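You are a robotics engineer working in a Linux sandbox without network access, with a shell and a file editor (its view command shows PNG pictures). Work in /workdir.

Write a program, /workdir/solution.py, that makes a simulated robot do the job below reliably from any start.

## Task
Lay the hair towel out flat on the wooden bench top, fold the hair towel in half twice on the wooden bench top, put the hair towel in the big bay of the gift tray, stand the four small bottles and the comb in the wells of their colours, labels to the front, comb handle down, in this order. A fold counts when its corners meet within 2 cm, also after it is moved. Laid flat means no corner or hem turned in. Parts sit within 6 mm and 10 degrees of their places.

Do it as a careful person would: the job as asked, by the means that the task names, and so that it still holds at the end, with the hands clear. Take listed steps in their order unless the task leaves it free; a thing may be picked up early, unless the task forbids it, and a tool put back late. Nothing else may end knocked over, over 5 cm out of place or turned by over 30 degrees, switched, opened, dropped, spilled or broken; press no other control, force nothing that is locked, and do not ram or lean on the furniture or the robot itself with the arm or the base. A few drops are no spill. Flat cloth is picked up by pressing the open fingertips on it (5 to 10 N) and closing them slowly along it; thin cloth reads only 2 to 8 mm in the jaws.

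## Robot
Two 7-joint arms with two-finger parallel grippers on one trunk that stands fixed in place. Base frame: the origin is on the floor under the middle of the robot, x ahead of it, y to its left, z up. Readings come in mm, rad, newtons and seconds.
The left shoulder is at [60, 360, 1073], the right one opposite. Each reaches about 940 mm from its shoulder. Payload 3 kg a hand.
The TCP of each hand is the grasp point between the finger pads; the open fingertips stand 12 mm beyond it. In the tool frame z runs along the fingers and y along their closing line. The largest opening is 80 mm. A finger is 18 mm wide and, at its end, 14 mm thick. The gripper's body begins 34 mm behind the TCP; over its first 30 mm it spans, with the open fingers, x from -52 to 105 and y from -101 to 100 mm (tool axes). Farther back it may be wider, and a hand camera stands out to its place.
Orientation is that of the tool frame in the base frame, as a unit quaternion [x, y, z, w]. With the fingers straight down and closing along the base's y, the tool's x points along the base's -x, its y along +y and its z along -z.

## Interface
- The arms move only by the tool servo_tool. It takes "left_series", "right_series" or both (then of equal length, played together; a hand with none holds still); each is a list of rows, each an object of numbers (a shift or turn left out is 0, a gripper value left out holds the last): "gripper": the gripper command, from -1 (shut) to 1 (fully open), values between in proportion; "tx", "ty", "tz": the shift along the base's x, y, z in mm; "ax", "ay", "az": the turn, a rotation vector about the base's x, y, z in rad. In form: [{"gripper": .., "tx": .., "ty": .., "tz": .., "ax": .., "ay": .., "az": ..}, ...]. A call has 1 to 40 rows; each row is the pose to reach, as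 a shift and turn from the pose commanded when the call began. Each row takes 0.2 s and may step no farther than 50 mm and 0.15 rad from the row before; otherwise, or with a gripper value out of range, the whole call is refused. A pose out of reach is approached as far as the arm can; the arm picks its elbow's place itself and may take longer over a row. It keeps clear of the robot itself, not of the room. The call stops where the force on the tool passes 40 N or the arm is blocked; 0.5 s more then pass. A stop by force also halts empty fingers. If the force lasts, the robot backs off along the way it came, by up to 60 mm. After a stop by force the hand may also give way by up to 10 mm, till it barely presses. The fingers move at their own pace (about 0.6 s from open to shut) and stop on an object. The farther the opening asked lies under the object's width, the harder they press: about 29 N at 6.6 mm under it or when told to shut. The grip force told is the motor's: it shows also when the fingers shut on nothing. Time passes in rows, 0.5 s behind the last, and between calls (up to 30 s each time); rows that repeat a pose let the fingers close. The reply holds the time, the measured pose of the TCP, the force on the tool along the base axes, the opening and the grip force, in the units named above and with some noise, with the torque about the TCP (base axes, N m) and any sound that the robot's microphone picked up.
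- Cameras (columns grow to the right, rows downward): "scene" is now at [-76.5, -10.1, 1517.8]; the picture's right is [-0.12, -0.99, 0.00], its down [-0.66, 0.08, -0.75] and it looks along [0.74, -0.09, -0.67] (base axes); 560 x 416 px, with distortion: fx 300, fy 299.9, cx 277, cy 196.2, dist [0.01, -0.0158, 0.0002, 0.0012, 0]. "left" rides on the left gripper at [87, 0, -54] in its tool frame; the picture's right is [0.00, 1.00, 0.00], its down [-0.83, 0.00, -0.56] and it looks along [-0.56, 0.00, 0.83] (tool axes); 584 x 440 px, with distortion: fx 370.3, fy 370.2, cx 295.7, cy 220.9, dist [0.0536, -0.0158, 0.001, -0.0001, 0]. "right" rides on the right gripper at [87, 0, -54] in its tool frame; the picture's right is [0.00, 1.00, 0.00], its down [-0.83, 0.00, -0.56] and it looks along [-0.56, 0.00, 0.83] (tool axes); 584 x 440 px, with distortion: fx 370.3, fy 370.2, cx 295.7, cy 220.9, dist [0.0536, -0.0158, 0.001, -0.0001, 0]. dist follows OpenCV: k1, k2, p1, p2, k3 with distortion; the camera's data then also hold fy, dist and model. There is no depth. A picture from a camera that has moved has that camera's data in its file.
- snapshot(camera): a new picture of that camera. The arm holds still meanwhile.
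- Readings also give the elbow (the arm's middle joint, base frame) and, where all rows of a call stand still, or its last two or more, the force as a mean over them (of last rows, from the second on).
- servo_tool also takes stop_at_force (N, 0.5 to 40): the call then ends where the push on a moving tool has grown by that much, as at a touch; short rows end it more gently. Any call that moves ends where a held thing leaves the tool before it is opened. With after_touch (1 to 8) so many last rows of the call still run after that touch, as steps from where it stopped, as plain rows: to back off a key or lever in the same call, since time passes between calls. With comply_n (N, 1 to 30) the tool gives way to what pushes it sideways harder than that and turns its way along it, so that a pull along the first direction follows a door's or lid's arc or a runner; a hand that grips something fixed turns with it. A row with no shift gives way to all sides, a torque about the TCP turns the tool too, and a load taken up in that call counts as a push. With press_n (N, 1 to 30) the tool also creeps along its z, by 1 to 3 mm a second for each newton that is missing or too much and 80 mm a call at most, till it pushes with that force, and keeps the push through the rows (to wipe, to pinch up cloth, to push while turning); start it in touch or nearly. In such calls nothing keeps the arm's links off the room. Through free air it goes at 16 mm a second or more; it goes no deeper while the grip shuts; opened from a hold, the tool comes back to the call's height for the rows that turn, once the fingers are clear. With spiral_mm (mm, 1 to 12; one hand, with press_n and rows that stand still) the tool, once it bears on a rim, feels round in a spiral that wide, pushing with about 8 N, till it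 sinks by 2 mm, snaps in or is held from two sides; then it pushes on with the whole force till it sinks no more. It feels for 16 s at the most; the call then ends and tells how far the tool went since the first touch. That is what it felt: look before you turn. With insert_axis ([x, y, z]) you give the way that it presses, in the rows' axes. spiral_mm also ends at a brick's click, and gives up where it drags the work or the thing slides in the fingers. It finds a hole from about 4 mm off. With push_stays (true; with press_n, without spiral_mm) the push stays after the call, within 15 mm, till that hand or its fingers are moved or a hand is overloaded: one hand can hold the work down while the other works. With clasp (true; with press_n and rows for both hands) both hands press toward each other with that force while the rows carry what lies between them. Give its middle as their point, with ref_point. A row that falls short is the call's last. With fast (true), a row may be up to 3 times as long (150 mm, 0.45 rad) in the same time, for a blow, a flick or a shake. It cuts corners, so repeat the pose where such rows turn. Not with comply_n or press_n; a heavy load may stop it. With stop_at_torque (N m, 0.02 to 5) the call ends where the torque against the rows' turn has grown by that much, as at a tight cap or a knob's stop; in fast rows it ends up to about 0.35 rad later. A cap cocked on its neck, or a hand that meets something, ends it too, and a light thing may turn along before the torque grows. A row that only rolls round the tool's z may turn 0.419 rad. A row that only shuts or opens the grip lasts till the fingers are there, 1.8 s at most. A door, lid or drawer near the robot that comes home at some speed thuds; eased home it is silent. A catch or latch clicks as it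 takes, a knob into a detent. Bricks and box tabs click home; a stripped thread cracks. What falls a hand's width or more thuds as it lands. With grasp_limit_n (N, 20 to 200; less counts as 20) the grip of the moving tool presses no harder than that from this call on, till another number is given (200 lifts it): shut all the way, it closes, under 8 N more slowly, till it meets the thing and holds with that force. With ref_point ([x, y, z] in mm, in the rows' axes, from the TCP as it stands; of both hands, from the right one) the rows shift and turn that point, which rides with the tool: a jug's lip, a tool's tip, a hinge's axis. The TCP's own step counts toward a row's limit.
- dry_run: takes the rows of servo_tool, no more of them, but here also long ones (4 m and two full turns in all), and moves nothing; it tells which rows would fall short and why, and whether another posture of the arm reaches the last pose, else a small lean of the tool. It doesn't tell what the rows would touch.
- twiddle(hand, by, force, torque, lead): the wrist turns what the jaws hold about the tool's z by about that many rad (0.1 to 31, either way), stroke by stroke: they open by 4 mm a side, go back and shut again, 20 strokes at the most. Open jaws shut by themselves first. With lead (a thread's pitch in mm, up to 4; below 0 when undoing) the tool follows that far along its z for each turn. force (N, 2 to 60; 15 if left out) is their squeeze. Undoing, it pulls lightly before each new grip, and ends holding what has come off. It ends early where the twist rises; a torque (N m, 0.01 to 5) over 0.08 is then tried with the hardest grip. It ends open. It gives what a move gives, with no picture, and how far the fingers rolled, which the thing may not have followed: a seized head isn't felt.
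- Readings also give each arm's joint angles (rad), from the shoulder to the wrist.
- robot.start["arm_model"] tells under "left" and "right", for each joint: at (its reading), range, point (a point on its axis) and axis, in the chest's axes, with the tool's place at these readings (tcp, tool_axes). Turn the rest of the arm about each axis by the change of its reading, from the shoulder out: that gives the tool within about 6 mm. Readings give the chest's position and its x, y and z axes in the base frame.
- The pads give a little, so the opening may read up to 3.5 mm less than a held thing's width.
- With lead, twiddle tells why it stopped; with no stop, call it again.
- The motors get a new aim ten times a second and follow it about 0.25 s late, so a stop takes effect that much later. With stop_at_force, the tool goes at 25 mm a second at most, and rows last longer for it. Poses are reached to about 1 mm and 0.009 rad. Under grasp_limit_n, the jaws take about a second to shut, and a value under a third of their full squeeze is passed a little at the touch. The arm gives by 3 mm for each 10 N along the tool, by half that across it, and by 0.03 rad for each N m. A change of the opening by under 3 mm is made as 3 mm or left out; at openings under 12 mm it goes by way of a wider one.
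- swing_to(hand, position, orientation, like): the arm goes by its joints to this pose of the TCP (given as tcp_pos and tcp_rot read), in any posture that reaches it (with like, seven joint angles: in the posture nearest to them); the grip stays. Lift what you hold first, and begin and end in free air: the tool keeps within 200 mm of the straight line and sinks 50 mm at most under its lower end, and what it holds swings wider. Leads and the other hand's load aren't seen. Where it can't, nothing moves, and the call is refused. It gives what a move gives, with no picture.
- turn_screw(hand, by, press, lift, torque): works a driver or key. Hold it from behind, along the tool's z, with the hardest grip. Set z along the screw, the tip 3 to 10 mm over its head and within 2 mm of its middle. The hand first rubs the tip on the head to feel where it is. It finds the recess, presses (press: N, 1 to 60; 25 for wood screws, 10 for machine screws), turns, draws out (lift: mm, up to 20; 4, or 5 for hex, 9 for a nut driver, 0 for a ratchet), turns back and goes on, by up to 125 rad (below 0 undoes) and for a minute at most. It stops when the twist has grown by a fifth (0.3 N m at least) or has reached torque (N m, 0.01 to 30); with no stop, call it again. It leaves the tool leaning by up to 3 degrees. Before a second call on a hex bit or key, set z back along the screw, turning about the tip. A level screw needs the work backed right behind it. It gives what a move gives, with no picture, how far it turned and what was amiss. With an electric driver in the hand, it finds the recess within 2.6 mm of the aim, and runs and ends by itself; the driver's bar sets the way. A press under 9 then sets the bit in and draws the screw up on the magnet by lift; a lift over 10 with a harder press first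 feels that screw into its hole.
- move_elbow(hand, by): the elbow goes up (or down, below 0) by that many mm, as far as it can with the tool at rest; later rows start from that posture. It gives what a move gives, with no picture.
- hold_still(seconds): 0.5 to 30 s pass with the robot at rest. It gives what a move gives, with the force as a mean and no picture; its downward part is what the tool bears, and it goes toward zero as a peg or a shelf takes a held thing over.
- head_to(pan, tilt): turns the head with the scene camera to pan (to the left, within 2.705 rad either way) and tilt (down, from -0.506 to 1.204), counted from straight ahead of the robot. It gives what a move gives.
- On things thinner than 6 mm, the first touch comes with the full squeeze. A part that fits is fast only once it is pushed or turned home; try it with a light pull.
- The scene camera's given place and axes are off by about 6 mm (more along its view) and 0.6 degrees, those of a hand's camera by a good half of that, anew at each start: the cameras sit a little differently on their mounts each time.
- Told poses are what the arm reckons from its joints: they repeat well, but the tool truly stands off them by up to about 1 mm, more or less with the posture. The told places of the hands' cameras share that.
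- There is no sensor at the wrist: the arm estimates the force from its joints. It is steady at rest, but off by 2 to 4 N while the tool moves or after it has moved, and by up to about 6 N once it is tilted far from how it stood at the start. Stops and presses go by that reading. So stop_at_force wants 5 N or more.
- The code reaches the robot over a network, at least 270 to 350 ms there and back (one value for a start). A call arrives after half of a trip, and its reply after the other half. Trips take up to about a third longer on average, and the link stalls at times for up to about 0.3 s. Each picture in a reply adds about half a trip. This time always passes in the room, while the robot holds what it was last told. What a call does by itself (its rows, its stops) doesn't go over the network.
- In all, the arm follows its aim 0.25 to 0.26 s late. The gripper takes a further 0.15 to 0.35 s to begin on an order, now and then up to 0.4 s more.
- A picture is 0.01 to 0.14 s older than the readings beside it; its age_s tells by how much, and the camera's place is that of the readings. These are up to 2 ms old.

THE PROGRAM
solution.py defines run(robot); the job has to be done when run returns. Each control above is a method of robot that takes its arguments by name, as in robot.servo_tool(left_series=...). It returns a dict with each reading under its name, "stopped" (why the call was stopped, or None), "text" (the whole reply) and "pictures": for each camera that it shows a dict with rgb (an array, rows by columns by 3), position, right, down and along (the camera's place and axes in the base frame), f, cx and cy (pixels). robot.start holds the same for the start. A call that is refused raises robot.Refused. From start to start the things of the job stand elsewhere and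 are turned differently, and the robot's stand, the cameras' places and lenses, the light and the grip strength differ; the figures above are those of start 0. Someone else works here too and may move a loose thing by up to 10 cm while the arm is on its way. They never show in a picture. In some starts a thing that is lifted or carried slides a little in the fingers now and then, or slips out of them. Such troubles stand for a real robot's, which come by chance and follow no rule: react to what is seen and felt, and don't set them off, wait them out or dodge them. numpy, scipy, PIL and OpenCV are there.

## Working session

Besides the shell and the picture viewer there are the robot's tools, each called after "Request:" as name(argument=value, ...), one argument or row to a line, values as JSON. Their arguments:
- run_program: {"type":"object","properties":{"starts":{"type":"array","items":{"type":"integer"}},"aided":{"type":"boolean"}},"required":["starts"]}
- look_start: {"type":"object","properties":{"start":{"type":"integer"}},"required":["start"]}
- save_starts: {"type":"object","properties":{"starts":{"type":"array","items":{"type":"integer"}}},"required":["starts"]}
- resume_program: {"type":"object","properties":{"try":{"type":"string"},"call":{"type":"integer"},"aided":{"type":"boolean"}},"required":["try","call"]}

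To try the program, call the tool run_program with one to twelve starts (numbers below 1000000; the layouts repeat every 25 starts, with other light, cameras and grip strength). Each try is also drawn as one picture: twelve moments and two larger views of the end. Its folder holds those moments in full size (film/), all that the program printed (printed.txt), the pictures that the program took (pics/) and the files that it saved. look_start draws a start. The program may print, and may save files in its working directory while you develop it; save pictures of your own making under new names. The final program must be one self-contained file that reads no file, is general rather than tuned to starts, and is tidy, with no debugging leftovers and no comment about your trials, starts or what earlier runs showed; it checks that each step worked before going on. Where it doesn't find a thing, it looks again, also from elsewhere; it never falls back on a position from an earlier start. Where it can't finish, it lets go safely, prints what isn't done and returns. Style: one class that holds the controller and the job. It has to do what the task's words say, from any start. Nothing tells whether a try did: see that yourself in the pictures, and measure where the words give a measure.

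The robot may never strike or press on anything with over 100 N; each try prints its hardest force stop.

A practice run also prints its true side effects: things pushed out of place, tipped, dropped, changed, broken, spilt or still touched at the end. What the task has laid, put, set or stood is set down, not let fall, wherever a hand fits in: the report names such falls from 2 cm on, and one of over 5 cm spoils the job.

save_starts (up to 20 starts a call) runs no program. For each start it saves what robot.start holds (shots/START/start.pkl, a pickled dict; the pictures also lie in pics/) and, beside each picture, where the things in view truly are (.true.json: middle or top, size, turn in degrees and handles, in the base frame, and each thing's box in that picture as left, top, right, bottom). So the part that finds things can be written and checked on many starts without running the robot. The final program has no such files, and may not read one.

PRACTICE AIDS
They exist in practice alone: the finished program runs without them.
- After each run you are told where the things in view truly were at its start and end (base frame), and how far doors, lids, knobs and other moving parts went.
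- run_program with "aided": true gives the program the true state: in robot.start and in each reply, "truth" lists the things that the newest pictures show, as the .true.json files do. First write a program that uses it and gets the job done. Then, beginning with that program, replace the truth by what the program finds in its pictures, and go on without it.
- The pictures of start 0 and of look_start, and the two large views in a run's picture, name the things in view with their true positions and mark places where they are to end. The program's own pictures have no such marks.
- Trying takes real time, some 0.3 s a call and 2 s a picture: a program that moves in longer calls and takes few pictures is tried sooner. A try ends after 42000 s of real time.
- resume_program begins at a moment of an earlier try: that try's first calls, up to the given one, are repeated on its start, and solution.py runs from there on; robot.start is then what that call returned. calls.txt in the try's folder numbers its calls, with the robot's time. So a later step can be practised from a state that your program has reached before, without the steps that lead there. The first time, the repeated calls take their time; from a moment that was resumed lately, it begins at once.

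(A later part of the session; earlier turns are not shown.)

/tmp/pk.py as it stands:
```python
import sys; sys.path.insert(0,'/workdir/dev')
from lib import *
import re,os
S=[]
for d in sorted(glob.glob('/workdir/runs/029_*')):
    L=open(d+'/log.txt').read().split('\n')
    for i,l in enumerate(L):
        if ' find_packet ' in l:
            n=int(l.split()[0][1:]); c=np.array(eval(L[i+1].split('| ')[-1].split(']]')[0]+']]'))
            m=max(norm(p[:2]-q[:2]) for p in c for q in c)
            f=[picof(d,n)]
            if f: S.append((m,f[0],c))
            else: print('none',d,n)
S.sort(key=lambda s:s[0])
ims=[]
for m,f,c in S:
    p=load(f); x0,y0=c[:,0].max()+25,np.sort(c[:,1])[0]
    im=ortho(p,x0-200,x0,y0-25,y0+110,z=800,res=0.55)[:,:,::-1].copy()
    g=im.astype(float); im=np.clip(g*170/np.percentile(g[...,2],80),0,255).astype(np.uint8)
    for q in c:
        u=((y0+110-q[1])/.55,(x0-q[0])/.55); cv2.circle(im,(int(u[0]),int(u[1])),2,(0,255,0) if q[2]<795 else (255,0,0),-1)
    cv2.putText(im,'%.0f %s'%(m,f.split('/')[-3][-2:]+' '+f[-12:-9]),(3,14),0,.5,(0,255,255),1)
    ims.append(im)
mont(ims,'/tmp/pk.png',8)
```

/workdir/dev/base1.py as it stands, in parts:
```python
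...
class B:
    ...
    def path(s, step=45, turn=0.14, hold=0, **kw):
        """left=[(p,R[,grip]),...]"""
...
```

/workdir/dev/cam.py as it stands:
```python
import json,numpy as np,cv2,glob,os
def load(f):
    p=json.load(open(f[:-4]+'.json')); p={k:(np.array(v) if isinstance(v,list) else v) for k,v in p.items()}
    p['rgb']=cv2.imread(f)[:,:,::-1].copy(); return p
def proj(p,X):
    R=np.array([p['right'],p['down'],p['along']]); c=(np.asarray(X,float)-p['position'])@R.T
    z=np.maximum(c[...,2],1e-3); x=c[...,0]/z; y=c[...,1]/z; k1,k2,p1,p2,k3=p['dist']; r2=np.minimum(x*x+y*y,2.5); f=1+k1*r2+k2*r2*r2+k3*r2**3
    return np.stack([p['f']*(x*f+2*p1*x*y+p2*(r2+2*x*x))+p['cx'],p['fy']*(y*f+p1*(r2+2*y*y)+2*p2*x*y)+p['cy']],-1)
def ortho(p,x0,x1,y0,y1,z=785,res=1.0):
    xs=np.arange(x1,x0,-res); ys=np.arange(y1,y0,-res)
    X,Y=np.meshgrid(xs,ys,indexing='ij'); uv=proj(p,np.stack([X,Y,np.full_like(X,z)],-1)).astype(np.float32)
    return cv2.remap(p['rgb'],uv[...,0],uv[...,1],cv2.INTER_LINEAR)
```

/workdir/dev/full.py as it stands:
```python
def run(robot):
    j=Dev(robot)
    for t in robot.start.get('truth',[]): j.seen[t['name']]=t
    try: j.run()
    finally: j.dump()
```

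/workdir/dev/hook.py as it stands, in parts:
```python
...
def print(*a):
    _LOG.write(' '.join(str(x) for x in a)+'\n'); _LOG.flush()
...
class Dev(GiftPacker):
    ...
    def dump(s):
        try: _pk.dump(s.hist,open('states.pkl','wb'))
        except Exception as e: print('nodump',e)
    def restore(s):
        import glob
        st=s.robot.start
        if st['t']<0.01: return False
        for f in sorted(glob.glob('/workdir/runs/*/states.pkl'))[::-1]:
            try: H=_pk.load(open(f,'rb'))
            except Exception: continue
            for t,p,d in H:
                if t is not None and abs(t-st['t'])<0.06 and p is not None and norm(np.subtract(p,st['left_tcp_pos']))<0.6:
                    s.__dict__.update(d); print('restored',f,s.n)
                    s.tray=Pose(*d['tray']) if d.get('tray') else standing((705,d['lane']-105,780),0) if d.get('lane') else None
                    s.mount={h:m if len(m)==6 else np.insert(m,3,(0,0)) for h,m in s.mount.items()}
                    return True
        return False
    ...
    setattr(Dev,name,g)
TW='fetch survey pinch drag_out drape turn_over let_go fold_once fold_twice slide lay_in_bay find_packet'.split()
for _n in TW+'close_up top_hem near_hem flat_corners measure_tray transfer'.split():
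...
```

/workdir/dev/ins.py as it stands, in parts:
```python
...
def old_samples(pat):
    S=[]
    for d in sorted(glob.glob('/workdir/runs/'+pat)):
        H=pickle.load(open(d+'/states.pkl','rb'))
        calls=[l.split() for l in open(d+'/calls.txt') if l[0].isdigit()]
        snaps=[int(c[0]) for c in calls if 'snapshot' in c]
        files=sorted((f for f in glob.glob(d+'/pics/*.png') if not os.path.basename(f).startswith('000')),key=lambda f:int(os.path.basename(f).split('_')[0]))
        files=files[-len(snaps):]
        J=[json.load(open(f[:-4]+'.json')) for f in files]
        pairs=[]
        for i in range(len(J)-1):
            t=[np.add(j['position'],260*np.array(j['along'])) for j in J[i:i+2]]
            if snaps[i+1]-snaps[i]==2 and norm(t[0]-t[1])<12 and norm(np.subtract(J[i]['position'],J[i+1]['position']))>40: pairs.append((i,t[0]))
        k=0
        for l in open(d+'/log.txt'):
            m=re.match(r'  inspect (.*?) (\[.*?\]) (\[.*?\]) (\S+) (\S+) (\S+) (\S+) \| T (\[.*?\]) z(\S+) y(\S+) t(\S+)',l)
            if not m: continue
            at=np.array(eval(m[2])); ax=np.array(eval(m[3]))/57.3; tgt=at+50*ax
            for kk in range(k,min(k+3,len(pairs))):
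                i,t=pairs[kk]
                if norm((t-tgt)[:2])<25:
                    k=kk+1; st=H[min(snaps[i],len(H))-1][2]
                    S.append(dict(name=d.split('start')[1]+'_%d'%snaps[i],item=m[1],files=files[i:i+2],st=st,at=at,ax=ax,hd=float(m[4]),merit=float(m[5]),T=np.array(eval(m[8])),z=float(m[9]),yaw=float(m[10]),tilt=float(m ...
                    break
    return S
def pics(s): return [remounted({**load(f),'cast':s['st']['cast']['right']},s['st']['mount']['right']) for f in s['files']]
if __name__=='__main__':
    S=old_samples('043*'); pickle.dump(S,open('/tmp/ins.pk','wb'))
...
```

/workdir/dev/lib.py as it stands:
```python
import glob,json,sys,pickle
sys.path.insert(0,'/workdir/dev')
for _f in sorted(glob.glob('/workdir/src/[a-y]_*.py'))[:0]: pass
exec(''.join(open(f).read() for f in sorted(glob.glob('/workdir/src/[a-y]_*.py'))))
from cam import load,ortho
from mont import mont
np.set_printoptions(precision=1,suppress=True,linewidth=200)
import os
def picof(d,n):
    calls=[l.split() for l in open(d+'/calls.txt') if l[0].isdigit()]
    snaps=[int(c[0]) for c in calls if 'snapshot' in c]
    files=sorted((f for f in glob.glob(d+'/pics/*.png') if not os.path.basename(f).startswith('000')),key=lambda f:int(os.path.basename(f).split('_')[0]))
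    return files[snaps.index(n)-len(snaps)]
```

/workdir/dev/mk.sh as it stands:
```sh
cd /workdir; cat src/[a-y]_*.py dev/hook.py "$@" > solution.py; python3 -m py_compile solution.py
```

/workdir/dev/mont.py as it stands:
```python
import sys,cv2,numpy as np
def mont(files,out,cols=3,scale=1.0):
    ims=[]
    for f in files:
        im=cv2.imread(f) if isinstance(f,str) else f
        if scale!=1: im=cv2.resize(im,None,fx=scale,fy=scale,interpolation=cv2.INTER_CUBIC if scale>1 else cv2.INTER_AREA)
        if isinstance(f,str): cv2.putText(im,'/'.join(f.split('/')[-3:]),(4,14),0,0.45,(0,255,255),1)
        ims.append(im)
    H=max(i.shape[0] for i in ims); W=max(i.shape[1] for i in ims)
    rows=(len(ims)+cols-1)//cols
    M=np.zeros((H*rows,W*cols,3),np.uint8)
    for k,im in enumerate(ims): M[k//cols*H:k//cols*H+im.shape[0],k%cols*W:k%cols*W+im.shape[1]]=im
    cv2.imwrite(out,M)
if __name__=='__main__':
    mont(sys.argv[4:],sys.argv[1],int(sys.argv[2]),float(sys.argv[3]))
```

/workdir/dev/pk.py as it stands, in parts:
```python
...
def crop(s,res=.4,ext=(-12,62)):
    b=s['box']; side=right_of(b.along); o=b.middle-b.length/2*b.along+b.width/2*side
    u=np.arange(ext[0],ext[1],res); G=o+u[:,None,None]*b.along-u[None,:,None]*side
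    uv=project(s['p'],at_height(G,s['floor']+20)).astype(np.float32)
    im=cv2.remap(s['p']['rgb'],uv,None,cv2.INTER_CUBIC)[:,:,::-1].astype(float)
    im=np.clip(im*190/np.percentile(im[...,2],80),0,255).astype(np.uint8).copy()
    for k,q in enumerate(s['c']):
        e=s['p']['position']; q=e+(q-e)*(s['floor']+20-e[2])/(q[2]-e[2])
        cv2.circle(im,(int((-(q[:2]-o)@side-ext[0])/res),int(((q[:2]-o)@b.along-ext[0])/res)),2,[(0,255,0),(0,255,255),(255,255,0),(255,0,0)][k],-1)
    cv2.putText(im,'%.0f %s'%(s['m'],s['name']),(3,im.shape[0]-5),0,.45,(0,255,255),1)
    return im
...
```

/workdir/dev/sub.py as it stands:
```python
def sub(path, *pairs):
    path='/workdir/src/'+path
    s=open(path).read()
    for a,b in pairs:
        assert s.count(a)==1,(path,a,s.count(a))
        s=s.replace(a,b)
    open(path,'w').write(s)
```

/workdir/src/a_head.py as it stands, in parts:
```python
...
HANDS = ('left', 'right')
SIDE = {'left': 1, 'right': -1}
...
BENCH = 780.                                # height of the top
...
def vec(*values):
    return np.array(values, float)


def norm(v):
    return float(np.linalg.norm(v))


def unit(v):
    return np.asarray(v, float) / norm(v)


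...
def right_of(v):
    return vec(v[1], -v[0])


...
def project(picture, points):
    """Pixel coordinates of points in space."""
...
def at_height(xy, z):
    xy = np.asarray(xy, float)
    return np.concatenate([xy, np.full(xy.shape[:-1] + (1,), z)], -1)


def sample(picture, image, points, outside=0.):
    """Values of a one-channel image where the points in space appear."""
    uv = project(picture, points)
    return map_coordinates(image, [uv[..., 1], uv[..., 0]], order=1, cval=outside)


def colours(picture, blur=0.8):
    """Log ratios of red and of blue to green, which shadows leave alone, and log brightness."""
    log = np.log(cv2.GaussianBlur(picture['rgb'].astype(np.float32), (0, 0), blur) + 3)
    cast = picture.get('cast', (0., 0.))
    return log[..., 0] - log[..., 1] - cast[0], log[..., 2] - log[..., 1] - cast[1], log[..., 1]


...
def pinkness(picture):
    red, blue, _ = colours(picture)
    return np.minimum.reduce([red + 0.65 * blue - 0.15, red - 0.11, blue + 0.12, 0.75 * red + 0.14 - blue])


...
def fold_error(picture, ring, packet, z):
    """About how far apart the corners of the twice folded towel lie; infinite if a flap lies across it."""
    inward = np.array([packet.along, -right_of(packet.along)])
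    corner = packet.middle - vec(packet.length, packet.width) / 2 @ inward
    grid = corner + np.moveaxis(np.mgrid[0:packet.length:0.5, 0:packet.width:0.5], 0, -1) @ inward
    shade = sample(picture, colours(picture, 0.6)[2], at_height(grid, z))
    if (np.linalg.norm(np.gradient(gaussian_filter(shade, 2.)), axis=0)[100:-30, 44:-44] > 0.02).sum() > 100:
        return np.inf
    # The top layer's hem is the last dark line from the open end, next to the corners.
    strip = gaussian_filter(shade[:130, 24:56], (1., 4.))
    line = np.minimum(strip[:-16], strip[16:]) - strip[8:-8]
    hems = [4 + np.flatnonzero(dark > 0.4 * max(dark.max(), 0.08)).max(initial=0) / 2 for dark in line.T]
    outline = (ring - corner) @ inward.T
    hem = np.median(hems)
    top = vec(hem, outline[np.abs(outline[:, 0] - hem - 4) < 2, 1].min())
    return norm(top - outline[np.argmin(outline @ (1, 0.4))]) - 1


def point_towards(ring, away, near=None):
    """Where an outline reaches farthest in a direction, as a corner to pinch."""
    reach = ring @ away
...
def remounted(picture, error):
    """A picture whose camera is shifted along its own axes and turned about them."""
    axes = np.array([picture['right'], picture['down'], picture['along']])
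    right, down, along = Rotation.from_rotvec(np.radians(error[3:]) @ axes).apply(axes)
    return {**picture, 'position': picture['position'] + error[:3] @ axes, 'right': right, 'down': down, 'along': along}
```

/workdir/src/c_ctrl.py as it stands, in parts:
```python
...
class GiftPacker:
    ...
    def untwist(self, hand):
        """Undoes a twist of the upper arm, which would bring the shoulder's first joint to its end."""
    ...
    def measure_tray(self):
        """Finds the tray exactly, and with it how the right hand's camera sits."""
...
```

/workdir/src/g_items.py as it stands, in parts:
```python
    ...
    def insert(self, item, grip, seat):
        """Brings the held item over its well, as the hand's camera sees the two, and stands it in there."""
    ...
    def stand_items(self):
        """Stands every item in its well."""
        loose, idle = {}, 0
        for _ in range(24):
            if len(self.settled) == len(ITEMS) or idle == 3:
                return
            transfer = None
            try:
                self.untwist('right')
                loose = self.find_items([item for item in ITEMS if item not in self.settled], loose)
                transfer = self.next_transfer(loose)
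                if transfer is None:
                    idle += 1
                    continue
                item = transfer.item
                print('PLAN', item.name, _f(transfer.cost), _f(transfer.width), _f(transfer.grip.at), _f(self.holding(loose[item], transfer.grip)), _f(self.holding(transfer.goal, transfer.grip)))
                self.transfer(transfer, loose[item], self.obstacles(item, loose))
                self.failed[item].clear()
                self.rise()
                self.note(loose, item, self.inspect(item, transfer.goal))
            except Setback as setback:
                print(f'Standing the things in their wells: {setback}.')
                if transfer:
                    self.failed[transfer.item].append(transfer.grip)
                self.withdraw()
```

View /tmp/o.png

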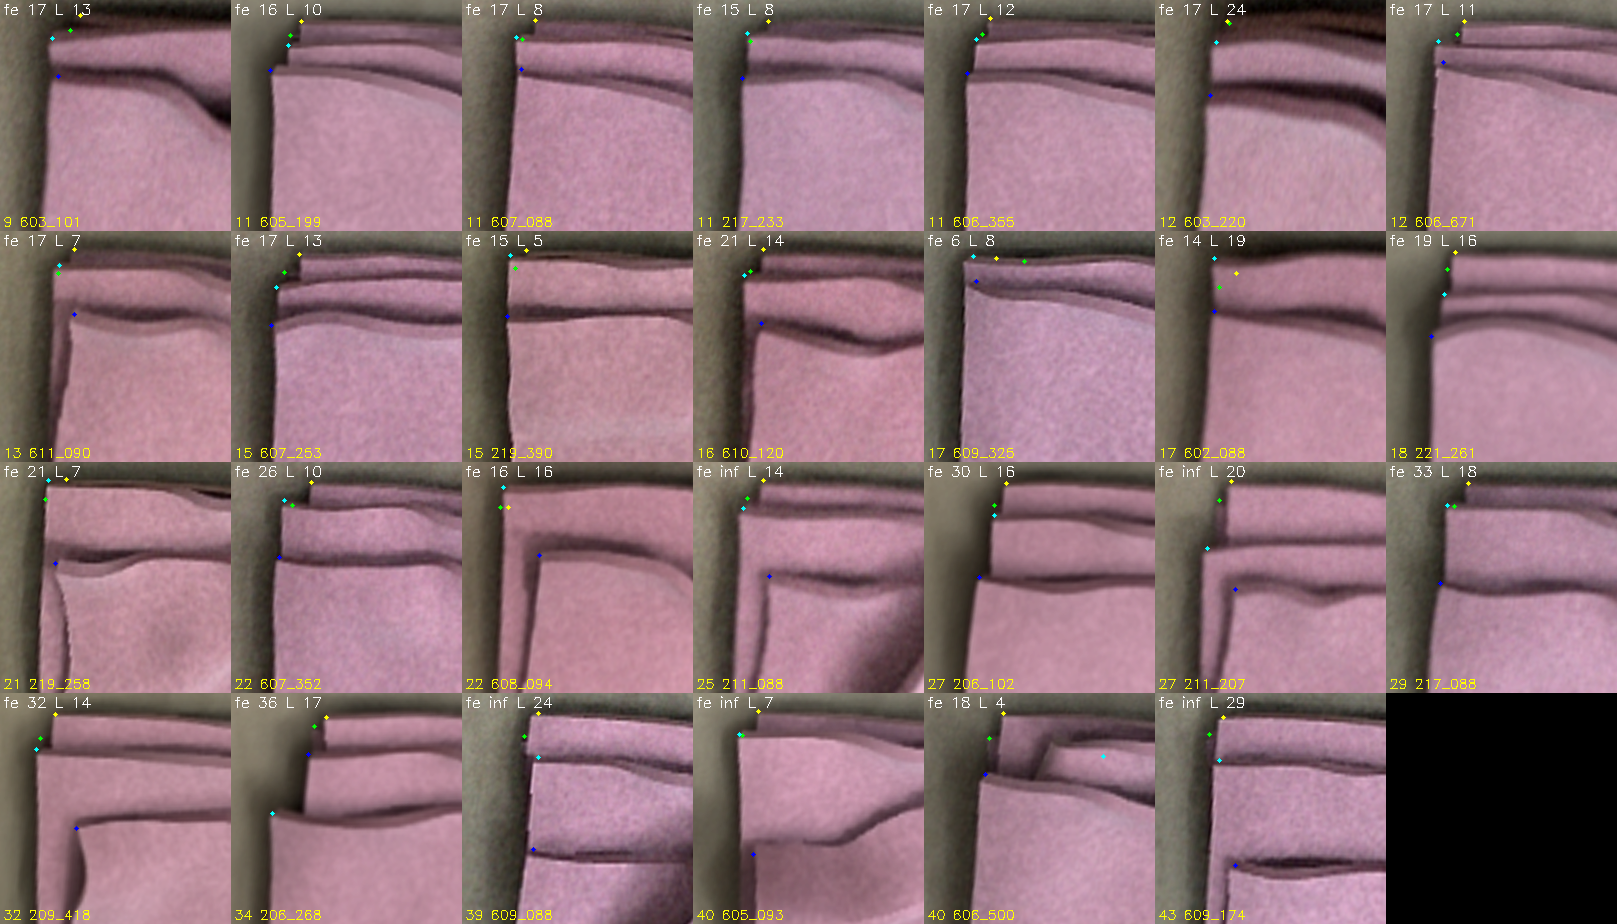

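```bash
cd /workdir && grep -E "twist|swing|^\[|Standing|way" runs/049_start611/log.txt | cut -c1-260; cat > dev/f1.py <<'E'
import sys,re; sys.path.insert(0,'/workdir/dev')
from lib import *
def first_folds(pat):
    S=[]
    for d in sorted(glob.glob('/workdir/runs/'+pat)):
        H=pickle.load(open(d+'/states.pkl','rb')); L=open(d+'/log.txt').read().split('\n')
        for k,l in enumerate(L):
            m=re.match(r'#(\d+) t\d+ fold_once  -> \{left:(\[.*?\]) right:(\[.*?\])\} .*\| (\[\[.*\]\])',l)
            if not m: continue
            n=int(m[1]); st=H[n-1][2]; c=np.array(eval(m[4]),float)
            nxt=next((re.search(r'MAX (\S+)',x) for x in L[k:k+8] if 'find_packet' in x),None)
            tips={'left':np.array(eval(m[2])),'right':np.array(eval(m[3]))}
            for h,nn in (('left',n-1),('right',n)):
                cc=c[np.argsort(np.linalg.norm(c[:,:2]-tips[h],axis=1))[:2]]; cc=cc[np.argsort(cc[:,2])]
                S.append(dict(name=d.split('start')[1]+'_%d'%n+h[0],hand=h,file=picof(d,nn),cast=st['cast'].get(h,(0,0)),mount=st['mount'][h],tips=tips,c=cc,m=norm(cc[0,:2]-cc[1,:2]),fin=float(nxt[1]) if nxt else -1))
    return S
def pic(s): return remounted({**load(s['file']),'cast':s['cast']},s['mount'])
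def crop(s,res=.5,ext=(-12,100)):
    p=pic(s); along=unit(s['tips']['left']-s['tips']['right']); across=right_of(along); u=np.arange(*ext,res); o=s['tips'][s['hand']]; a=-SIDE[s['hand']]*along
    G=o-u[:,None,None]*across+u[None,:,None]*a
    im=cv2.remap(p['rgb'],project(p,at_height(G,BENCH+11)).astype(np.float32),None,cv2.INTER_CUBIC)[:,:,::-1].astype(float)
    im=np.clip(im*190/np.percentile(im[...,2],80),0,255).astype(np.uint8).copy()
    for k,q in enumerate(s['c']): cv2.circle(im,(int(((q[:2]-o)@a-ext[0])/res),int((-(q[:2]-o)@across-ext[0])/res)),2,[(0,255,0),(255,0,0)][k],-1)
    cv2.putText(im,'%.0f>%.0f %s'%(s['m'],s['fin'],s['name']),(3,im.shape[0]-5),0,.45,(0,255,255),1); return im
if __name__=='__main__':
    S=first_folds(sys.argv[1]); pickle.dump(S,open('/tmp/f1.pk','wb'))
    for h in HANDS: print(h,' '.join('%d>%d'%(s['m'],s['fin']) for s in sorted(S,key=lambda s:s['m']) if s['hand']==h))
    T=sorted(S,key=lambda s:-s['m']); mont([crop(s) for s in T[:14]+T[20::10][:14]],'/tmp/o.png',7)
E
python3 dev/f1.py '04[28]*'
```

```text
[[0.222, -0.679, -0.55, 2.482, -0.353, 1.283, -0.117], [-1.532, -0.695, 1.391, 2.175, 0.688, 1.299, -0.487]]
   #225 twist right servo_tool [-2.058, -0.585, 1.452, 1.906, 0.595, 1.358, -0.422] [584.5, -551.4, 1120.1] [210.0, -252.1, 1342.0]
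   #226 twist right swing_to [-0.506, 0.002, 0.157, 1.939, 0.002, 1.203, 0.003] [584.8, -551.1, 1120.0] [138.0, -389.0, 1388.9]
   #226 swing t: 628.5 left_tcp_pos: [399.9, 519.4, 1120.0] left_tcp_rot: [-0.001, 1.0, 0.002, -0.002] left_ft_force: [0.0, 1.3, -1.7] left_torque: [-0.06, -0.13, -0.13] left_width: 79.5 left_grip_force: 0.1 left_j
  way 750,-614,800 767,-563,800 783,-511,800 800,-460,828 817,-408,828 834,-357,832 834,-357,832
  way 538,-685,814 575,-685,814 612,-685,814 648,-684,814 663,-650,814 678,-617,814 693,-583,814 708,-550,814 723,-516,814 737,-482,828 752,-449,828 767,-415,828 782,-381,857 797,-348,878 812,-314,878 827,-281,828 834,-264,832
  way 629,-595,821 671,-560,832 713,-524,832 740,-477,832 767,-430,832 794,-383,879 821,-336,901 834,-312,866
  way 568,-615,839 620,-615,839 671,-615,839 703,-579,839 732,-537,839 761,-496,839 790,-454,839 819,-412,879 834,-391,855
  way 568,-550,826 605,-533,826 642,-515,826 680,-497,826 717,-479,826 754,-461,828 792,-443,828 829,-426,832 829,-426,832
left 7>10 7>17 8>12 8>16 8>10 8>12 8>9 8>8 8>12 8>8 9>18 9>8 9>8 9>14 9>10 9>12 10>10 10>8 10>10 10>34 10>10 10>21 11>12 11>15 11>11 11>11 11>26 11>7 11>11 11>8 11>10 11>9 11>13 11>28 11>10 11>16 11>9 11>10 12>14 12>24 12>13 12>11 12>10 12>13 12>40 12>11 12>40 13>11 13>21 13>12 13>14 13>13 13>13 13>9 13>10 13>43 14>14 14>11 14>32 14>39 15>26 16>11 16>21
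right 4>21 6>9 7>8 7>10 7>9 7>13 7>7 7>8 8>10 8>12 8>10 8>18 8>24 8>8 8>10 8>14 8>13 8>15 8>8 9>10 9>9 9>11 9>10 9>11 9>39 9>9 9>26 9>10 9>40 9>17 9>12 10>13 10>14 10>16 10>11 10>10 10>26 10>10 10>10 10>11 10>12 10>10 10>16 10>13 10>12 10>34 10>8 10>8 10>11 10>43 10>11 11>11 11>40 11>21 11>14 12>13 12>14 12>32 12>12 12>21 13>11 13>28 14>12
```

View /tmp/o.png

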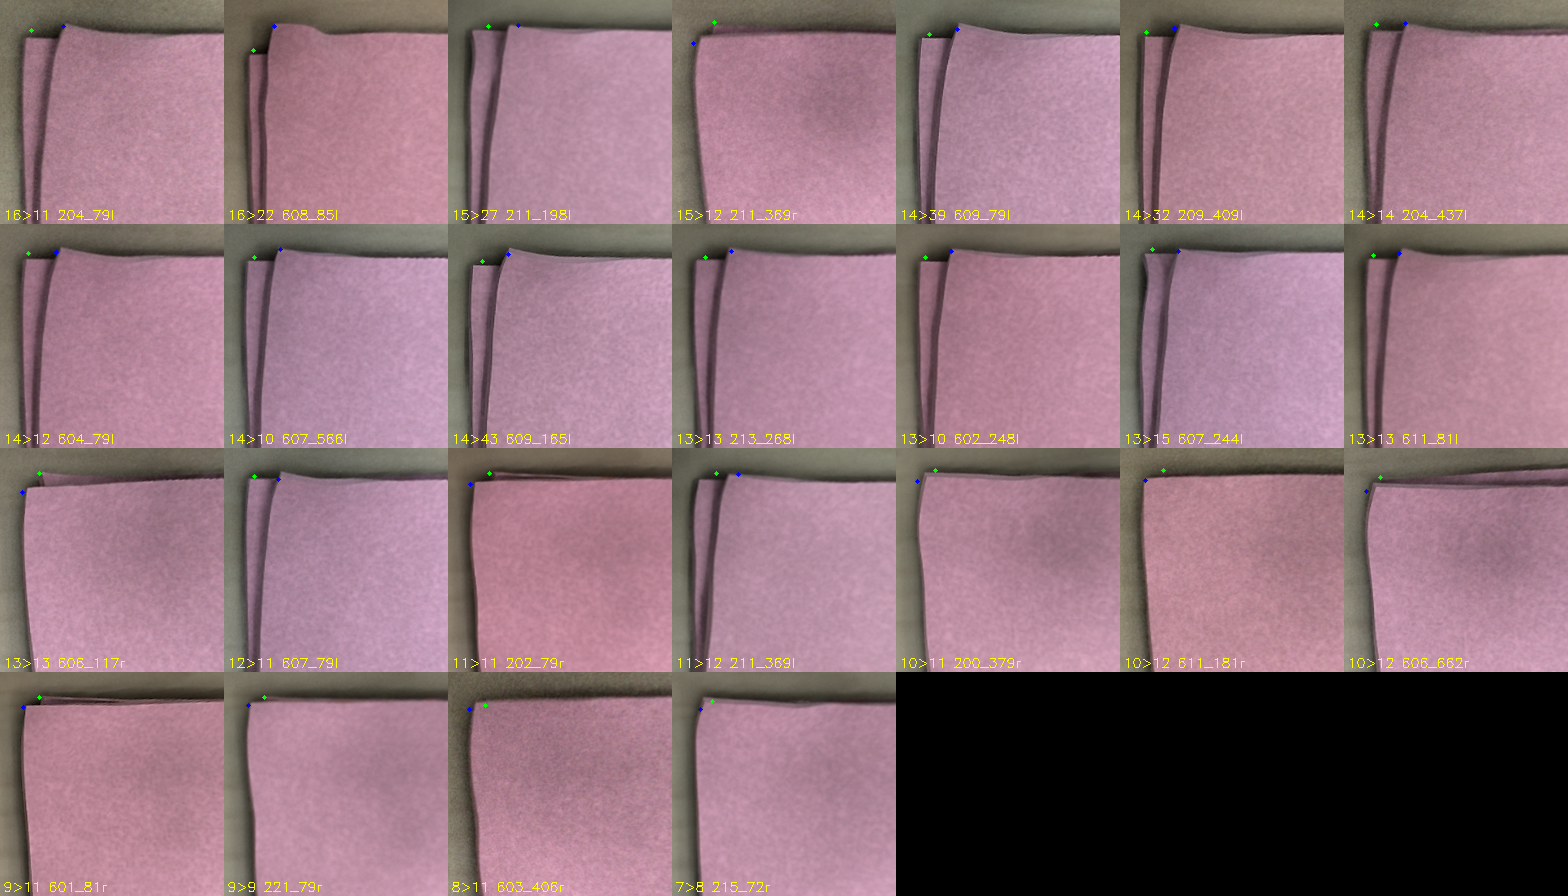

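```bash
cd /workdir && cat > /tmp/a.py <<'E'
import sys; sys.path.insert(0,'/workdir/dev')
from pk import *
S=pickle.load(open('/tmp/pk.pk','rb'))
def est(s,zt=24,zb=14,thr=.07,dbg=False):
    picture,packet=s['p'],s['box']; z=s['floor']+zt
    inward = np.array([packet.along, -right_of(packet.along)])
    corner = packet.middle - vec(packet.length, packet.width) / 2 @ inward
    grid = corner + np.moveaxis(np.mgrid[-8:70:0.5, -8:70:0.5], 0, -1) @ inward
    shade = sample(picture, colours(picture, 0.6)[2], at_height(grid, z))
    bare = sample(picture, pinkness(picture), at_height(grid, z))<0
    def edge(shade,bare):
        strip=gaussian_filter(shade,(1.,2.))
        drop=np.zeros_like(strip); drop[:-6]=strip[6:]-strip[:-6]
        out=[]
        for d,b in zip(drop.T,bare.T):
            k=np.flatnonzero((d>max(thr,.25*d[~b].max(initial=0)))|b).max(initial=0)
            if not b[k]: k=k-6+np.argmax(np.diff(strip[max(k-6,0):k+8,len(out)]))
            out.append(k)
        return np.median(out)
    v=int(edge(shade[110:130,:80].T,bare[110:130,:80].T))
    for _ in range(2):
        u=int(edge(shade[:140,v+6:v+18],bare[:140,v+6:v+18]))
        v=int(edge(shade[u+8:u+20,:80].T,bare[u+8:u+20,:80].T))
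    top=corner+(vec(u,v)/2-8)@inward
    e=picture['position']; ring=e[:2]+(s['ring']-e[:2])*(s['floor']+zb-e[2])/(s['floor']+14-e[2])
    o=(ring-corner)@inward.T
    low=ring[np.argmin(o@(1,.4))]
    return top,low
for zt,zb in ((24,14),(22,12),(26,12)):
  for kind in ('fold','edge','bay'):
    T=sorted([s for s in S if s['kind']==kind],key=lambda s:s['m']); E=[]
    for s in T:
        top,low=est(s,zt,zb); inw=np.array([s['box'].along,-right_of(s['box'].along)])
        c=s['c'][:,:2]; E.append(np.r_[inw@(top-c[3]),inw@(low-c[np.argmin(c@inw.T@(1,.4))]),norm(top-low)-s['m']])
    E=np.array(E); print(zt,zb,kind,np.median(E,0),1.48*np.median(np.abs(E-np.median(E,0)),0))
    if zt==24: print('   ',' '.join('%d/%.0f'%(s['m'],s['m']+e[4])+('*' if np.isinf(s['fe']) else '') for s,e in zip(T,E)))
E
python3 /tmp/a.py
```

```text
24 14 fold [ 1.8 -1.8 -0.5  1.1 -0.3] [1.8 0.9 1.8 1.6 3.5]
    7/9 8/7 8/9 8/5 8/10 8/10 8/15 9/8 9/9 9/8 9/10 10/6 10/14 10/6 10/10 10/7 10/8 10/10 10/10 10/7 10/10 10/14 11/6 11/15 11/8 11/10 11/17 11/16 11/11 11/12 12/17 12/13 12/14 12/10 12/9 12/10 13/9 13/18 13/6 13/13 13/14 14/6 14/4 14/20 14/13 15/15 16/20 16/5 17/13 18/22 21/25 21/23 21/23 24/28* 26/28 26/31* 28/30 31/32 34/32 39/41* 40/7* 40/16 42/45*
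24 14 edge [ 0.2 -1.4  0.9  1.7 -3.8] [1.4 0.9 1.2 1.5 3.6]
    8/9 8/10 8/4 9/8 9/9 9/9 9/3 9/8 9/9 10/7 10/14 11/7 11/5 11/9 11/5 11/9 11/7 11/7 11/7 11/6 12/5 12/6 12/8 12/8 12/9 12/5 12/8 12/5 12/9 12/9 12/9 13/11 13/2 13/6 14/4 14/12 14/13 14/11 15/7 16/19 17/5 19/4 23/6* 25/28 25/18 28/30 29/28 33/33
24 14 bay [ 0.7 -1.3 -0.9  1.6  1. ] [1.  1.3 1.4 1.5 1.9]
    9/9 10/11 10/12 10/12 11/12 11/13 11/14 11/15 12/15 12/16 12/11 12/10 12/14 12/14 12/12 12/12 12/14 12/6 12/13 12/13 13/11 13/16 13/15 13/15 13/16 13/13 13/11 13/14 13/16 14/17 14/16 14/15 14/15 14/16 14/5 14/12 14/17 15/16 15/14 15/8 15/16 15/17 16/19 16/20 16/15 16/16 18/20 23/25 23/26* 26/27 26/29* 29/3* 29/30 35/33
22 12 fold [ 2.8 -2.3  0.4  0.6 -0.2] [1.9 0.9 1.8 1.6 3.8]
22 12 edge [ 0.7 -1.9  1.5  1.2 -3.9] [1.3 1.1 1.2 1.5 3.7]
22 12 bay [ 1.3 -1.6 -0.4  1.2  1.1] [1.  1.5 1.4 1.5 1.8]
26 12 fold [ 0.8 -1.2  0.4  0.6 -1.6] [1.9 0.9 1.8 1.6 3.6]
26 12 edge [-0.4 -0.9  1.5  1.2 -4.6] [1.2 1.1 1.2 1.5 3.1]
26 12 bay [-0.  -0.9 -0.4  1.2 -0.4] [1.  1.3 1.4 1.5 1.8]
```

```bash
cd /workdir && cat > /tmp/a.py <<'E'
import sys; sys.path.insert(0,'/workdir/dev')
from pk import *
S=pickle.load(open('/tmp/pk.pk','rb'))
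def last_line(shade):
    strip = gaussian_filter(shade, (1., 4.))
    line = np.minimum(strip[:-16], strip[16:]) - strip[8:-8]
    return np.median([4 + np.flatnonzero(dark > 0.4 * max(dark.max(), 0.08)).max(initial=-8) / 2 for dark in line.T])
def est(s):
    picture,packet,ring,z=s['p'],s['box'],s['ring'],s['floor']+20
    inward = np.array([packet.along, -right_of(packet.along)])
    corner = packet.middle - vec(packet.length, packet.width) / 2 @ inward
    grid = corner + np.moveaxis(np.mgrid[0:packet.length:0.5, 0:packet.width:0.5], 0, -1) @ inward
    shade = sample(picture, colours(picture, 0.6)[2], at_height(grid, z))
    hem=max(last_line(shade[:130,24:56]),4); k=int(2*hem)
    side=last_line(shade[k+10:k+40,:70].T)
    outline = (ring - corner) @ inward.T
    edge=outline[np.abs(outline[:, 0] - hem - 4) < 2, 1].min()
    top = vec(hem, max(edge,side))
    g=np.gradient(gaussian_filter(shade, 2.))
    return norm(top - outline[np.argmin(outline @ (1, 0.4))]) - 1, (np.abs(g[1][4:max(k-8,5),30:110])>0.02).sum()
for kind in ('fold','edge','bay'):
    T=sorted([s for s in S if s['kind']==kind],key=lambda s:s['m'])
    E=[est(s) for s in T]
    print(kind,' '.join('%s %d: %.0f>%.0f |'%(s['name'],s['m'],s['fe'],e[0]) for s,e in zip(T,E) if abs(e[0]-s['fe'])>.7 and np.isfinite(s['fe'])))
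    print('   diag',' '.join('%s %d: %d |'%(s['name'],s['m'],e[1]) for s,e in zip(T,E) if e[1]>10))
E
python3 /tmp/a.py
```

```text
fold 221_088 8: 12>11 | 202_088 11: 8>9 | 604_088 11: 14>13 | 209_220 11: 11>10 | 611_090 13: 17>15 | 608_186 14: 11>12 | 608_094 21: 16>19 |
   diag 202_194 10: 16 | 604_088 11: 13 | 603_220 12: 55 | 606_671 12: 29 | 204_267 14: 11 | 607_253 14: 27 | 610_120 16: 38 | 219_258 21: 39 | 607_352 21: 78 | 206_102 26: 113 | 211_207 26: 88 | 217_088 28: 36 | 206_268 34: 431 | 609_088 39: 67 | 605_093 40: 440 | 606_500 40: 596 | 609_174 42: 22 |
edge 221_095 9: 10>9 | 605_299 11: 12>10 | 608_193 14: 10>11 | 211_214 25: 28>26 |
   diag 206_109 25: 18 | 206_275 33: 132 |
bay 611_220 13: 13>22 | 219_272 16: 15>18 |
   diag 606_701 14: 16 | 221_275 23: 86 | 217_102 29: 46 | 206_282 35: 161 |
```

```bash
cd /workdir && python3 - <<'E'
import sys; sys.path.insert(0,'dev')
from sub import sub
sub('a_head.py',('''    if (np.linalg.norm(np.gradient(gaussian_filter(shade, 2.)), axis=0)[100:-30, 44:-44] > 0.02).sum() > 100:
        return np.inf
''',''),('''    hem = np.median(hems)
''','''    hem = np.median(hems)
    slopes = np.gradient(gaussian_filter(shade, 2.))
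    flap = (np.linalg.norm(slopes, axis=0)[100:-30, 44:-44] > 0.02).sum() > 100
    turned_in = (np.abs(slopes[1][4:int(2 * hem) - 8, 30:110]) > 0.02).sum() > 150
    if flap or turned_in:
        return np.inf
'''),('infinite if a flap lies across it.','infinite if any of it is turned in.'))
E
grep -h "^  tray \[" runs/04[3-9]*/log.txt | awk '{print $NF}' | sort -n | head -12 | tr '\n' ' '; echo; grep -H -E "not kept|not where it was" runs/04[3589]*/log.txt | cut -c6-140; python3 - <<'E'
import glob,pickle,numpy as np
for d in sorted(glob.glob('/workdir/runs/04[28]*')):
    last={}
    for f in sorted(glob.glob(d+'/packet_*.pk')):
        T=pickle.load(open(f,'rb'))['truth']
        for n,t in T.items():
            if n=='hair towel' or 'centre' not in t and 'top' not in t: continue
            c=np.array(t.get('centre',t.get('top')))[:2]
            if n in last and np.linalg.norm(c-last[n])>4: print(d[-12:],f[-6:-3],n,last[n],c)
            last[n]=c
E
```

```text
0.23 0.29 0.31 0.31 0.32 0.32 0.33 0.33 0.34 0.34 0.35 0.36 
043_start108/log.txt:  not kept shampoo [-0.5, -7.2, 0.0] 0.56
043_start112/log.txt:  not kept comb [5.7, -3.8, 0.2] 0.24
043_start112/log.txt:  not kept comb [-0.2, 0.3, 4.4] 0.49
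043_start120/log.txt:#47 t104 transfer  -> !! the shampoo is not where it was | w 80.1 50.4 | 
043_start120/log.txt:Standing the things in their wells: the shampoo is not where it was.
043_start120/log.txt:#66 t149 transfer  -> !! the shampoo is not where it was | w 80.1 50.4 | 
043_start120/log.txt:Standing the things in their wells: the shampoo is not where it was.
043_start122/log.txt:  not kept hair oil [-3.5, 4.8, 0.0] 0.74
043_start122/log.txt:  not kept comb [-1.4, 0.3, 0.0] 0.00
043_start122/log.txt:  not kept comb [1.5, 1.7, -7.2] 0.15
043_start304/log.txt:  not kept comb [-0.9, -9.4, 0.0] 0.52
043_start304/log.txt:  not kept comb [4.5, 1.1, -0.1] 0.28
043_start304/log.txt:#152 t326 transfer  -> !! the comb is not where it was | w 80.1 19.7 | 
043_start304/log.txt:Standing the things in their wells: the comb is not where it was.
043_start304/log.txt:#171 t365 transfer  -> !! the comb is not where it was | w 80.1 19.7 | 
043_start304/log.txt:Standing the things in their wells: the comb is not where it was.
043_start304/log.txt:#191 t409 transfer  -> !! the comb is not where it was | w 80.1 19.6 | 
043_start304/log.txt:Standing the things in their wells: the comb is not where it was.
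043_start304/log.txt:  not kept comb [4.1, 1.1, -0.0] 0.16
043_start304/log.txt:  not kept comb [-5.5, 3.2, 0.2] 0.07
043_start307/log.txt:  not kept shampoo [-2.5, -0.1, -4.5] 0.24
043_start321/log.txt:  not kept comb [-3.8, -3.8, -0.0] 0.00
043_start321/log.txt:  not kept comb [0.8, -0.6, 4.7] 0.58
043_start321/log.txt:  not kept comb [1.2, 0.4, -2.4] 0.14
043_start322/log.txt:  not kept hair oil [0.5, 5.0, 0.0] 0.73
043_start322/log.txt:  not kept hair oil [2.3, -0.5, 1.4] 0.19
045_start112/log.txt:  not kept comb [-0.6, 0.1, 0.0] 0.00
045_start120/log.txt:#47 t103 transfer  -> !! the shampoo is not where it was | w 80.1 50.4 | 
045_start120/log.txt:Standing the things in their wells: the shampoo is not where it was.
045_start120/log.txt:#58 t129 transfer  -> !! the shampoo is not where it was | w 80.1 50.4 | 
045_start120/log.txt:Standing the things in their wells: the shampoo is not where it was.
045_start307/log.txt:  not kept comb [-0.4, 1.6, 0.0] 0.00
045_start307/log.txt:#148 t318 transfer  -> !! the comb is not where it was | w 80.2 20.1 | 
045_start307/log.txt:Standing the things in their wells: the comb is not where it was.
045_start416/log.txt:  not kept shampoo [-3.2, -0.5, 0.0] 0.00
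045_start416/log.txt:#347 t720 transfer  -> !! the shampoo is not where it was | w 80.1 36.7 | 
045_start416/log.txt:Standing the things in their wells: the shampoo is not where it was.
045_start416/log.txt:#372 t771 transfer  -> !! the shampoo is not where it was | w 80.1 37.0 | 
045_start416/log.txt:Standing the things in their wells: the shampoo is not where it was.
045_start416/log.txt:#397 t822 transfer  -> !! the shampoo is not where it was | w 80.1 36.7 | 
045_start416/log.txt:Standing the things in their wells: the shampoo is not where it was.
045_start416/log.txt:#408 t846 transfer  -> !! the shampoo is not where it was | w 80.1 36.7 | 
045_start416/log.txt:Standing the things in their wells: the shampoo is not where it was.
045_start416/log.txt:#447 t926 transfer  -> !! the shampoo is not where it was | w 80.1 37.4 | 
045_start416/log.txt:Standing the things in their wells: the shampoo is not where it was.
045_start416/log.txt:#472 t980 transfer  -> !! the shampoo is not where it was | w 80.1 36.7 | 
045_start416/log.txt:Standing the things in their wells: the shampoo is not where it was.
045_start416/log.txt:#525 t1091 transfer  -> !! the shampoo is not where it was | w 80.1 37.4 | 
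045_start416/log.txt:Standing the things in their wells: the shampoo is not where it was.
045_start416/log.txt:#536 t1114 transfer  -> !! the shampoo is not where it was | w 80.1 37.0 | 
045_start416/log.txt:Standing the things in their wells: the shampoo is not where it was.
048_start602/log.txt:  not kept hair oil [-1.3, -0.5, 0.0] 0.01
048_start603/log.txt:#251 t722 close_up [left <732,580 -104 a74 f4.9>] -> !! the corner is not where it was | w 79.8 80.0 | 
048_start603/log.txt:Laying the towel out: the corner is not where it was.
048_start603/log.txt:#255 t732 close_up [left <732,580 -104 a74 f5.0>] -> !! the corner is not where it was | w 79.8 80.0 | 
048_start603/log.txt:Laying the towel out: the corner is not where it was.
048_start607/log.txt:#119 t323 close_up [left <764,441 -138 a95 f2.1>] -> !! the corner is not where it was | w 79.9 79.9 | 
048_start607/log.txt:Laying the towel out: the corner is not where it was.
048_start607/log.txt:#123 t334 close_up [left <764,441 -138 a95 f1.9>] -> !! the corner is not where it was | w 79.9 79.9 | 
048_start607/log.txt:Laying the towel out: the corner is not where it was.
048_start610/log.txt:  not kept shampoo [-0.9, -9.8, 0.0] 0.24
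042_start200 088 conditioner bottle [1182. -267.] [1194.  -16.]
042_start200 095 conditioner bottle [1194.  -16.] [1188. -187.]
042_start200 194 conditioner bottle [1188. -187.] [1194.  -16.]
042_start200 208 conditioner bottle [1194.  -16.] [1188. -187.]
042_start200 388 conditioner bottle [1188. -187.] [1194.  -16.]
042_start200 395 conditioner bottle [1194.  -16.] [1177.  -93.]
042_start200 402 conditioner bottle [1177.  -93.] [1188. -187.]
042_start202 095 conditioner bottle [1177.   81.] [1179.  -83.]
042_start202 194 conditioner bottle [1179.  -83.] [1176. -258.]
042_start202 201 conditioner bottle [1176. -258.] [1179.  -83.]
042_start202 307 conditioner bottle [1179.  -83.] [1176. -258.]
042_start202 314 conditioner bottle [1176. -258.] [1179.  -83.]
042_start204 095 conditioner bottle [1177. -263.] [1177.  -91.]
042_start204 267 conditioner bottle [1177.  -91.] [1177. -263.]
042_start204 274 conditioner bottle [1177. -263.] [1177.  -91.]
042_start204 446 conditioner bottle [1177.  -91.] [1177. -263.]
042_start204 453 conditioner bottle [1177. -263.] [1177.  -91.]
042_start206 109 conditioner bottle [1177.    7.] [1176.  -87.]
042_start206 268 conditioner bottle [1176.  -87.] [1177.    7.]
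042_start206 275 conditioner bottle [1177.    7.] [1176.  -87.]
042_start209 095 conditioner bottle [1178.   35.] [1181.  -53.]
042_start209 102 conditioner bottle [1181.  -53.] [1177. -141.]
042_start209 220 conditioner bottle [1177. -141.] [1178.   35.]
042_start209 227 conditioner bottle [1178.   35.] [1181.  -53.]
042_start209 234 conditioner bottle [1181.  -53.] [1177. -141.]
042_start209 418 conditioner bottle [1177. -141.] [1178.   35.]
042_start209 425 conditioner bottle [1178.   35.] [1181.  -53.]
042_start209 432 conditioner bottle [1181.  -53.] [1177. -141.]
042_start211 095 conditioner bottle [1186. -179.] [1177.  -19.]
042_start211 102 conditioner bottle [1177.  -19.] [1186. -179.]
042_start211 207 conditioner bottle [1186. -179.] [1183. -261.]
042_start211 214 conditioner bottle [1183. -261.] [1177.  -93.]
042_start211 221 conditioner bottle [1177.  -93.] [1186. -179.]
042_start211 378 conditioner bottle [1186. -179.] [1183. -261.]
042_start211 385 conditioner bottle [1183. -261.] [1177.  -93.]
042_start211 392 conditioner bottle [1177.  -93.] [1186. -179.]
042_start213 100 conditioner bottle [1177. -165.] [1177.  -91.]
042_start213 277 conditioner bottle [1177.  -91.] [1179.  -10.]
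042_start213 284 conditioner bottle [1179.  -10.] [1177.  -91.]
042_start213 409 conditioner bottle [1177.  -91.] [1179.  -10.]
042_start213 416 conditioner bottle [1179.  -10.] [1177.  -91.]
042_start215 088 conditioner bottle [1184. -246.] [1184.  -78.]
042_start215 235 conditioner bottle [1184.  -78.] [1184. -246.]
042_start215 242 conditioner bottle [1184. -246.] [1184.  -78.]
042_start215 374 conditioner bottle [1184.  -78.] [1184. -246.]
042_start215 381 conditioner bottle [1184. -246.] [1184.  -78.]
042_start217 095 conditioner bottle [1177. -263.] [1179.  -89.]
042_start217 233 conditioner bottle [1179.  -89.] [1177.   81.]
042_start217 240 conditioner bottle [1177.   81.] [1179.  -89.]
042_start217 440 conditioner bottle [1179.  -89.] [1177.   81.]
042_start217 447 conditioner bottle [1177.   81.] [1179.  -89.]
042_start219 125 conditioner bottle [1177.   57.] [1191.  -38.]
042_start219 258 conditioner bottle [1191.  -38.] [1177.   57.]
042_start219 265 conditioner bottle [1177.   57.] [1191.  -38.]
042_start219 390 conditioner bottle [1191.  -38.] [1177.   57.]
042_start219 397 conditioner bottle [1177.   57.] [1191.  -38.]
042_start221 095 conditioner bottle [1183. -245.] [1189.    8.]
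042_start221 102 conditioner bottle [1189.    8.] [1189.  -79.]
042_start221 261 conditioner bottle [1189.  -79.] [1183. -245.]
042_start221 268 conditioner bottle [1183. -245.] [1189.    8.]
042_start221 275 conditioner bottle [1189.    8.] [1189.  -79.]
042_start221 380 conditioner bottle [1189.  -79.] [1183. -245.]
042_start221 387 conditioner bottle [1183. -245.] [1189.    8.]
042_start221 394 conditioner bottle [1189.    8.] [1189.  -79.]
042_start223 289 conditioner bottle [1177. -263.] [1179.  -87.]
042_start223 454 conditioner bottle [1179.  -87.] [1177.   81.]
042_start223 461 conditioner bottle [1177.   81.] [1179.  -87.]
042_start223 670 conditioner bottle [1179.  -87.] [1177. -263.]
042_start223 677 conditioner bottle [1177. -263.] [1179.  -87.]
048_start600 127 conditioner bottle [1194.  -16.] [1177.  -93.]
048_start601 097 conditioner bottle [1186. -172.] [1175.  -83.]
048_start601 120 conditioner bottle [1175.  -83.] [1177.    7.]
048_start602 257 conditioner bottle [1177.   81.] [1176. -258.]
048_start602 264 conditioner bottle [1176. -258.] [1179.  -83.]
048_start602 287 conditioner bottle [1179.  -83.] [1177.    7.]
048_start603 220 conditioner bottle [1176. -256.] [1177.  105.]
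048_start603 415 conditioner bottle [1177.  105.] [1176. -256.]
048_start603 422 conditioner bottle [1176. -256.] [1184.   17.]
048_start604 095 conditioner bottle [1177. -263.] [1177.  -91.]
048_start604 118 conditioner bottle [1177.  -91.] [1190.  -13.]
048_start605 199 conditioner bottle [1177.   81.] [1180.   -7.]
048_start605 299 conditioner bottle [1180.   -7.] [1177.  -91.]
048_start605 322 conditioner bottle [1177.  -91.] [1180.   -7.]
048_start606 133 conditioner bottle [1179.   85.] [1176.  -88.]
048_start606 156 conditioner bottle [1176.  -88.] [1177.    7.]
048_start606 671 conditioner bottle [1177.    7.] [1177. -165.]
048_start606 678 conditioner bottle [1177. -165.] [1176.  -88.]
048_start606 701 conditioner bottle [1176.  -88.] [1177.    7.]
048_start607 253 conditioner bottle [1183. -253.] [1177.   81.]
048_start607 575 conditioner bottle [1177.   81.] [1183. -253.]
048_start607 582 conditioner bottle [1183. -253.] [1177.  -91.]
048_start607 605 conditioner bottle [1177.  -91.] [1180.  -11.]
048_start608 186 conditioner bottle [1177.   81.] [1.187e+03 1.000e+00]
048_start608 193 conditioner bottle [1.187e+03 1.000e+00] [1184.  -89.]
048_start609 332 conditioner bottle [1178.   35.] [1181.  -53.]
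048_start610 231 conditioner bottle [1177.   81.] [1177.  -91.]
048_start610 254 conditioner bottle [1177.  -91.] [1190.  -10.]
048_start611 190 conditioner bottle [1183. -261.] [1186. -179.]
048_start611 197 conditioner bottle [1186. -179.] [1177.  -93.]
```

```bash
cd /workdir && python3 - <<'E'
import sys; sys.path.insert(0,'dev')
from sub import sub
sub('g_items.py',('''                self.untwist('right')
''','''                self.untwist('right')
                if any(self.failed.values()):
                    self.measure_tray()
'''))
E
sh dev/mk.sh dev/full.py; cat > dev/sum.py <<'E'
import re,sys,glob
for d in sorted(glob.glob('/workdir/runs/'+sys.argv[1]+'*')):
    out=[]
    for l in open(d+'/log.txt'):
        n=re.match(r'\s*#(\d+)',l)
        if m:=re.search(r'find_packet .*?780.00\] -> .*\] (\S+)\] \| w.* MAX (\S+)',l): out.append('%.0f/%.0f'%(float(m[1]),float(m[2])))
        elif m:=re.search(r'find_packet .*?784.00\] -> .*\] (\S+)\] \| w.* MAX (\S+)',l): out.append('B%.0f/%.0f'%(float(m[1]),float(m[2])))
        elif re.match(r'(Laying|Folding|Standing|Giving|Not done|Done|Clearing|The |END|DROPPED)',l): out.append('['+re.sub(r'^(L)aying the towel out|^(F)olding the towel|^(S)tanding the things in their wells',lambda m:m[m.lastindex],l.strip())[:70 if l[0]!='N' else 200]+']')
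        elif 'stopped stopped' in l and 'left the tool' in l: out.append('slip#'+n[1])
        elif 'stopped stopped' in l and 'as much as was asked' not in l: out.append('STOP#'+n[1]+l.split('hand)')[-1][:50])
        elif 'swing t' in l: out.append('swing#'+n[1])
        elif 'out of reach' in l: out.append('oor#'+n[1])
        elif 'heard' in l: out.append(l.strip())
    print(d[-12:],' '.join(out))
E
```

```text
(no output)
```

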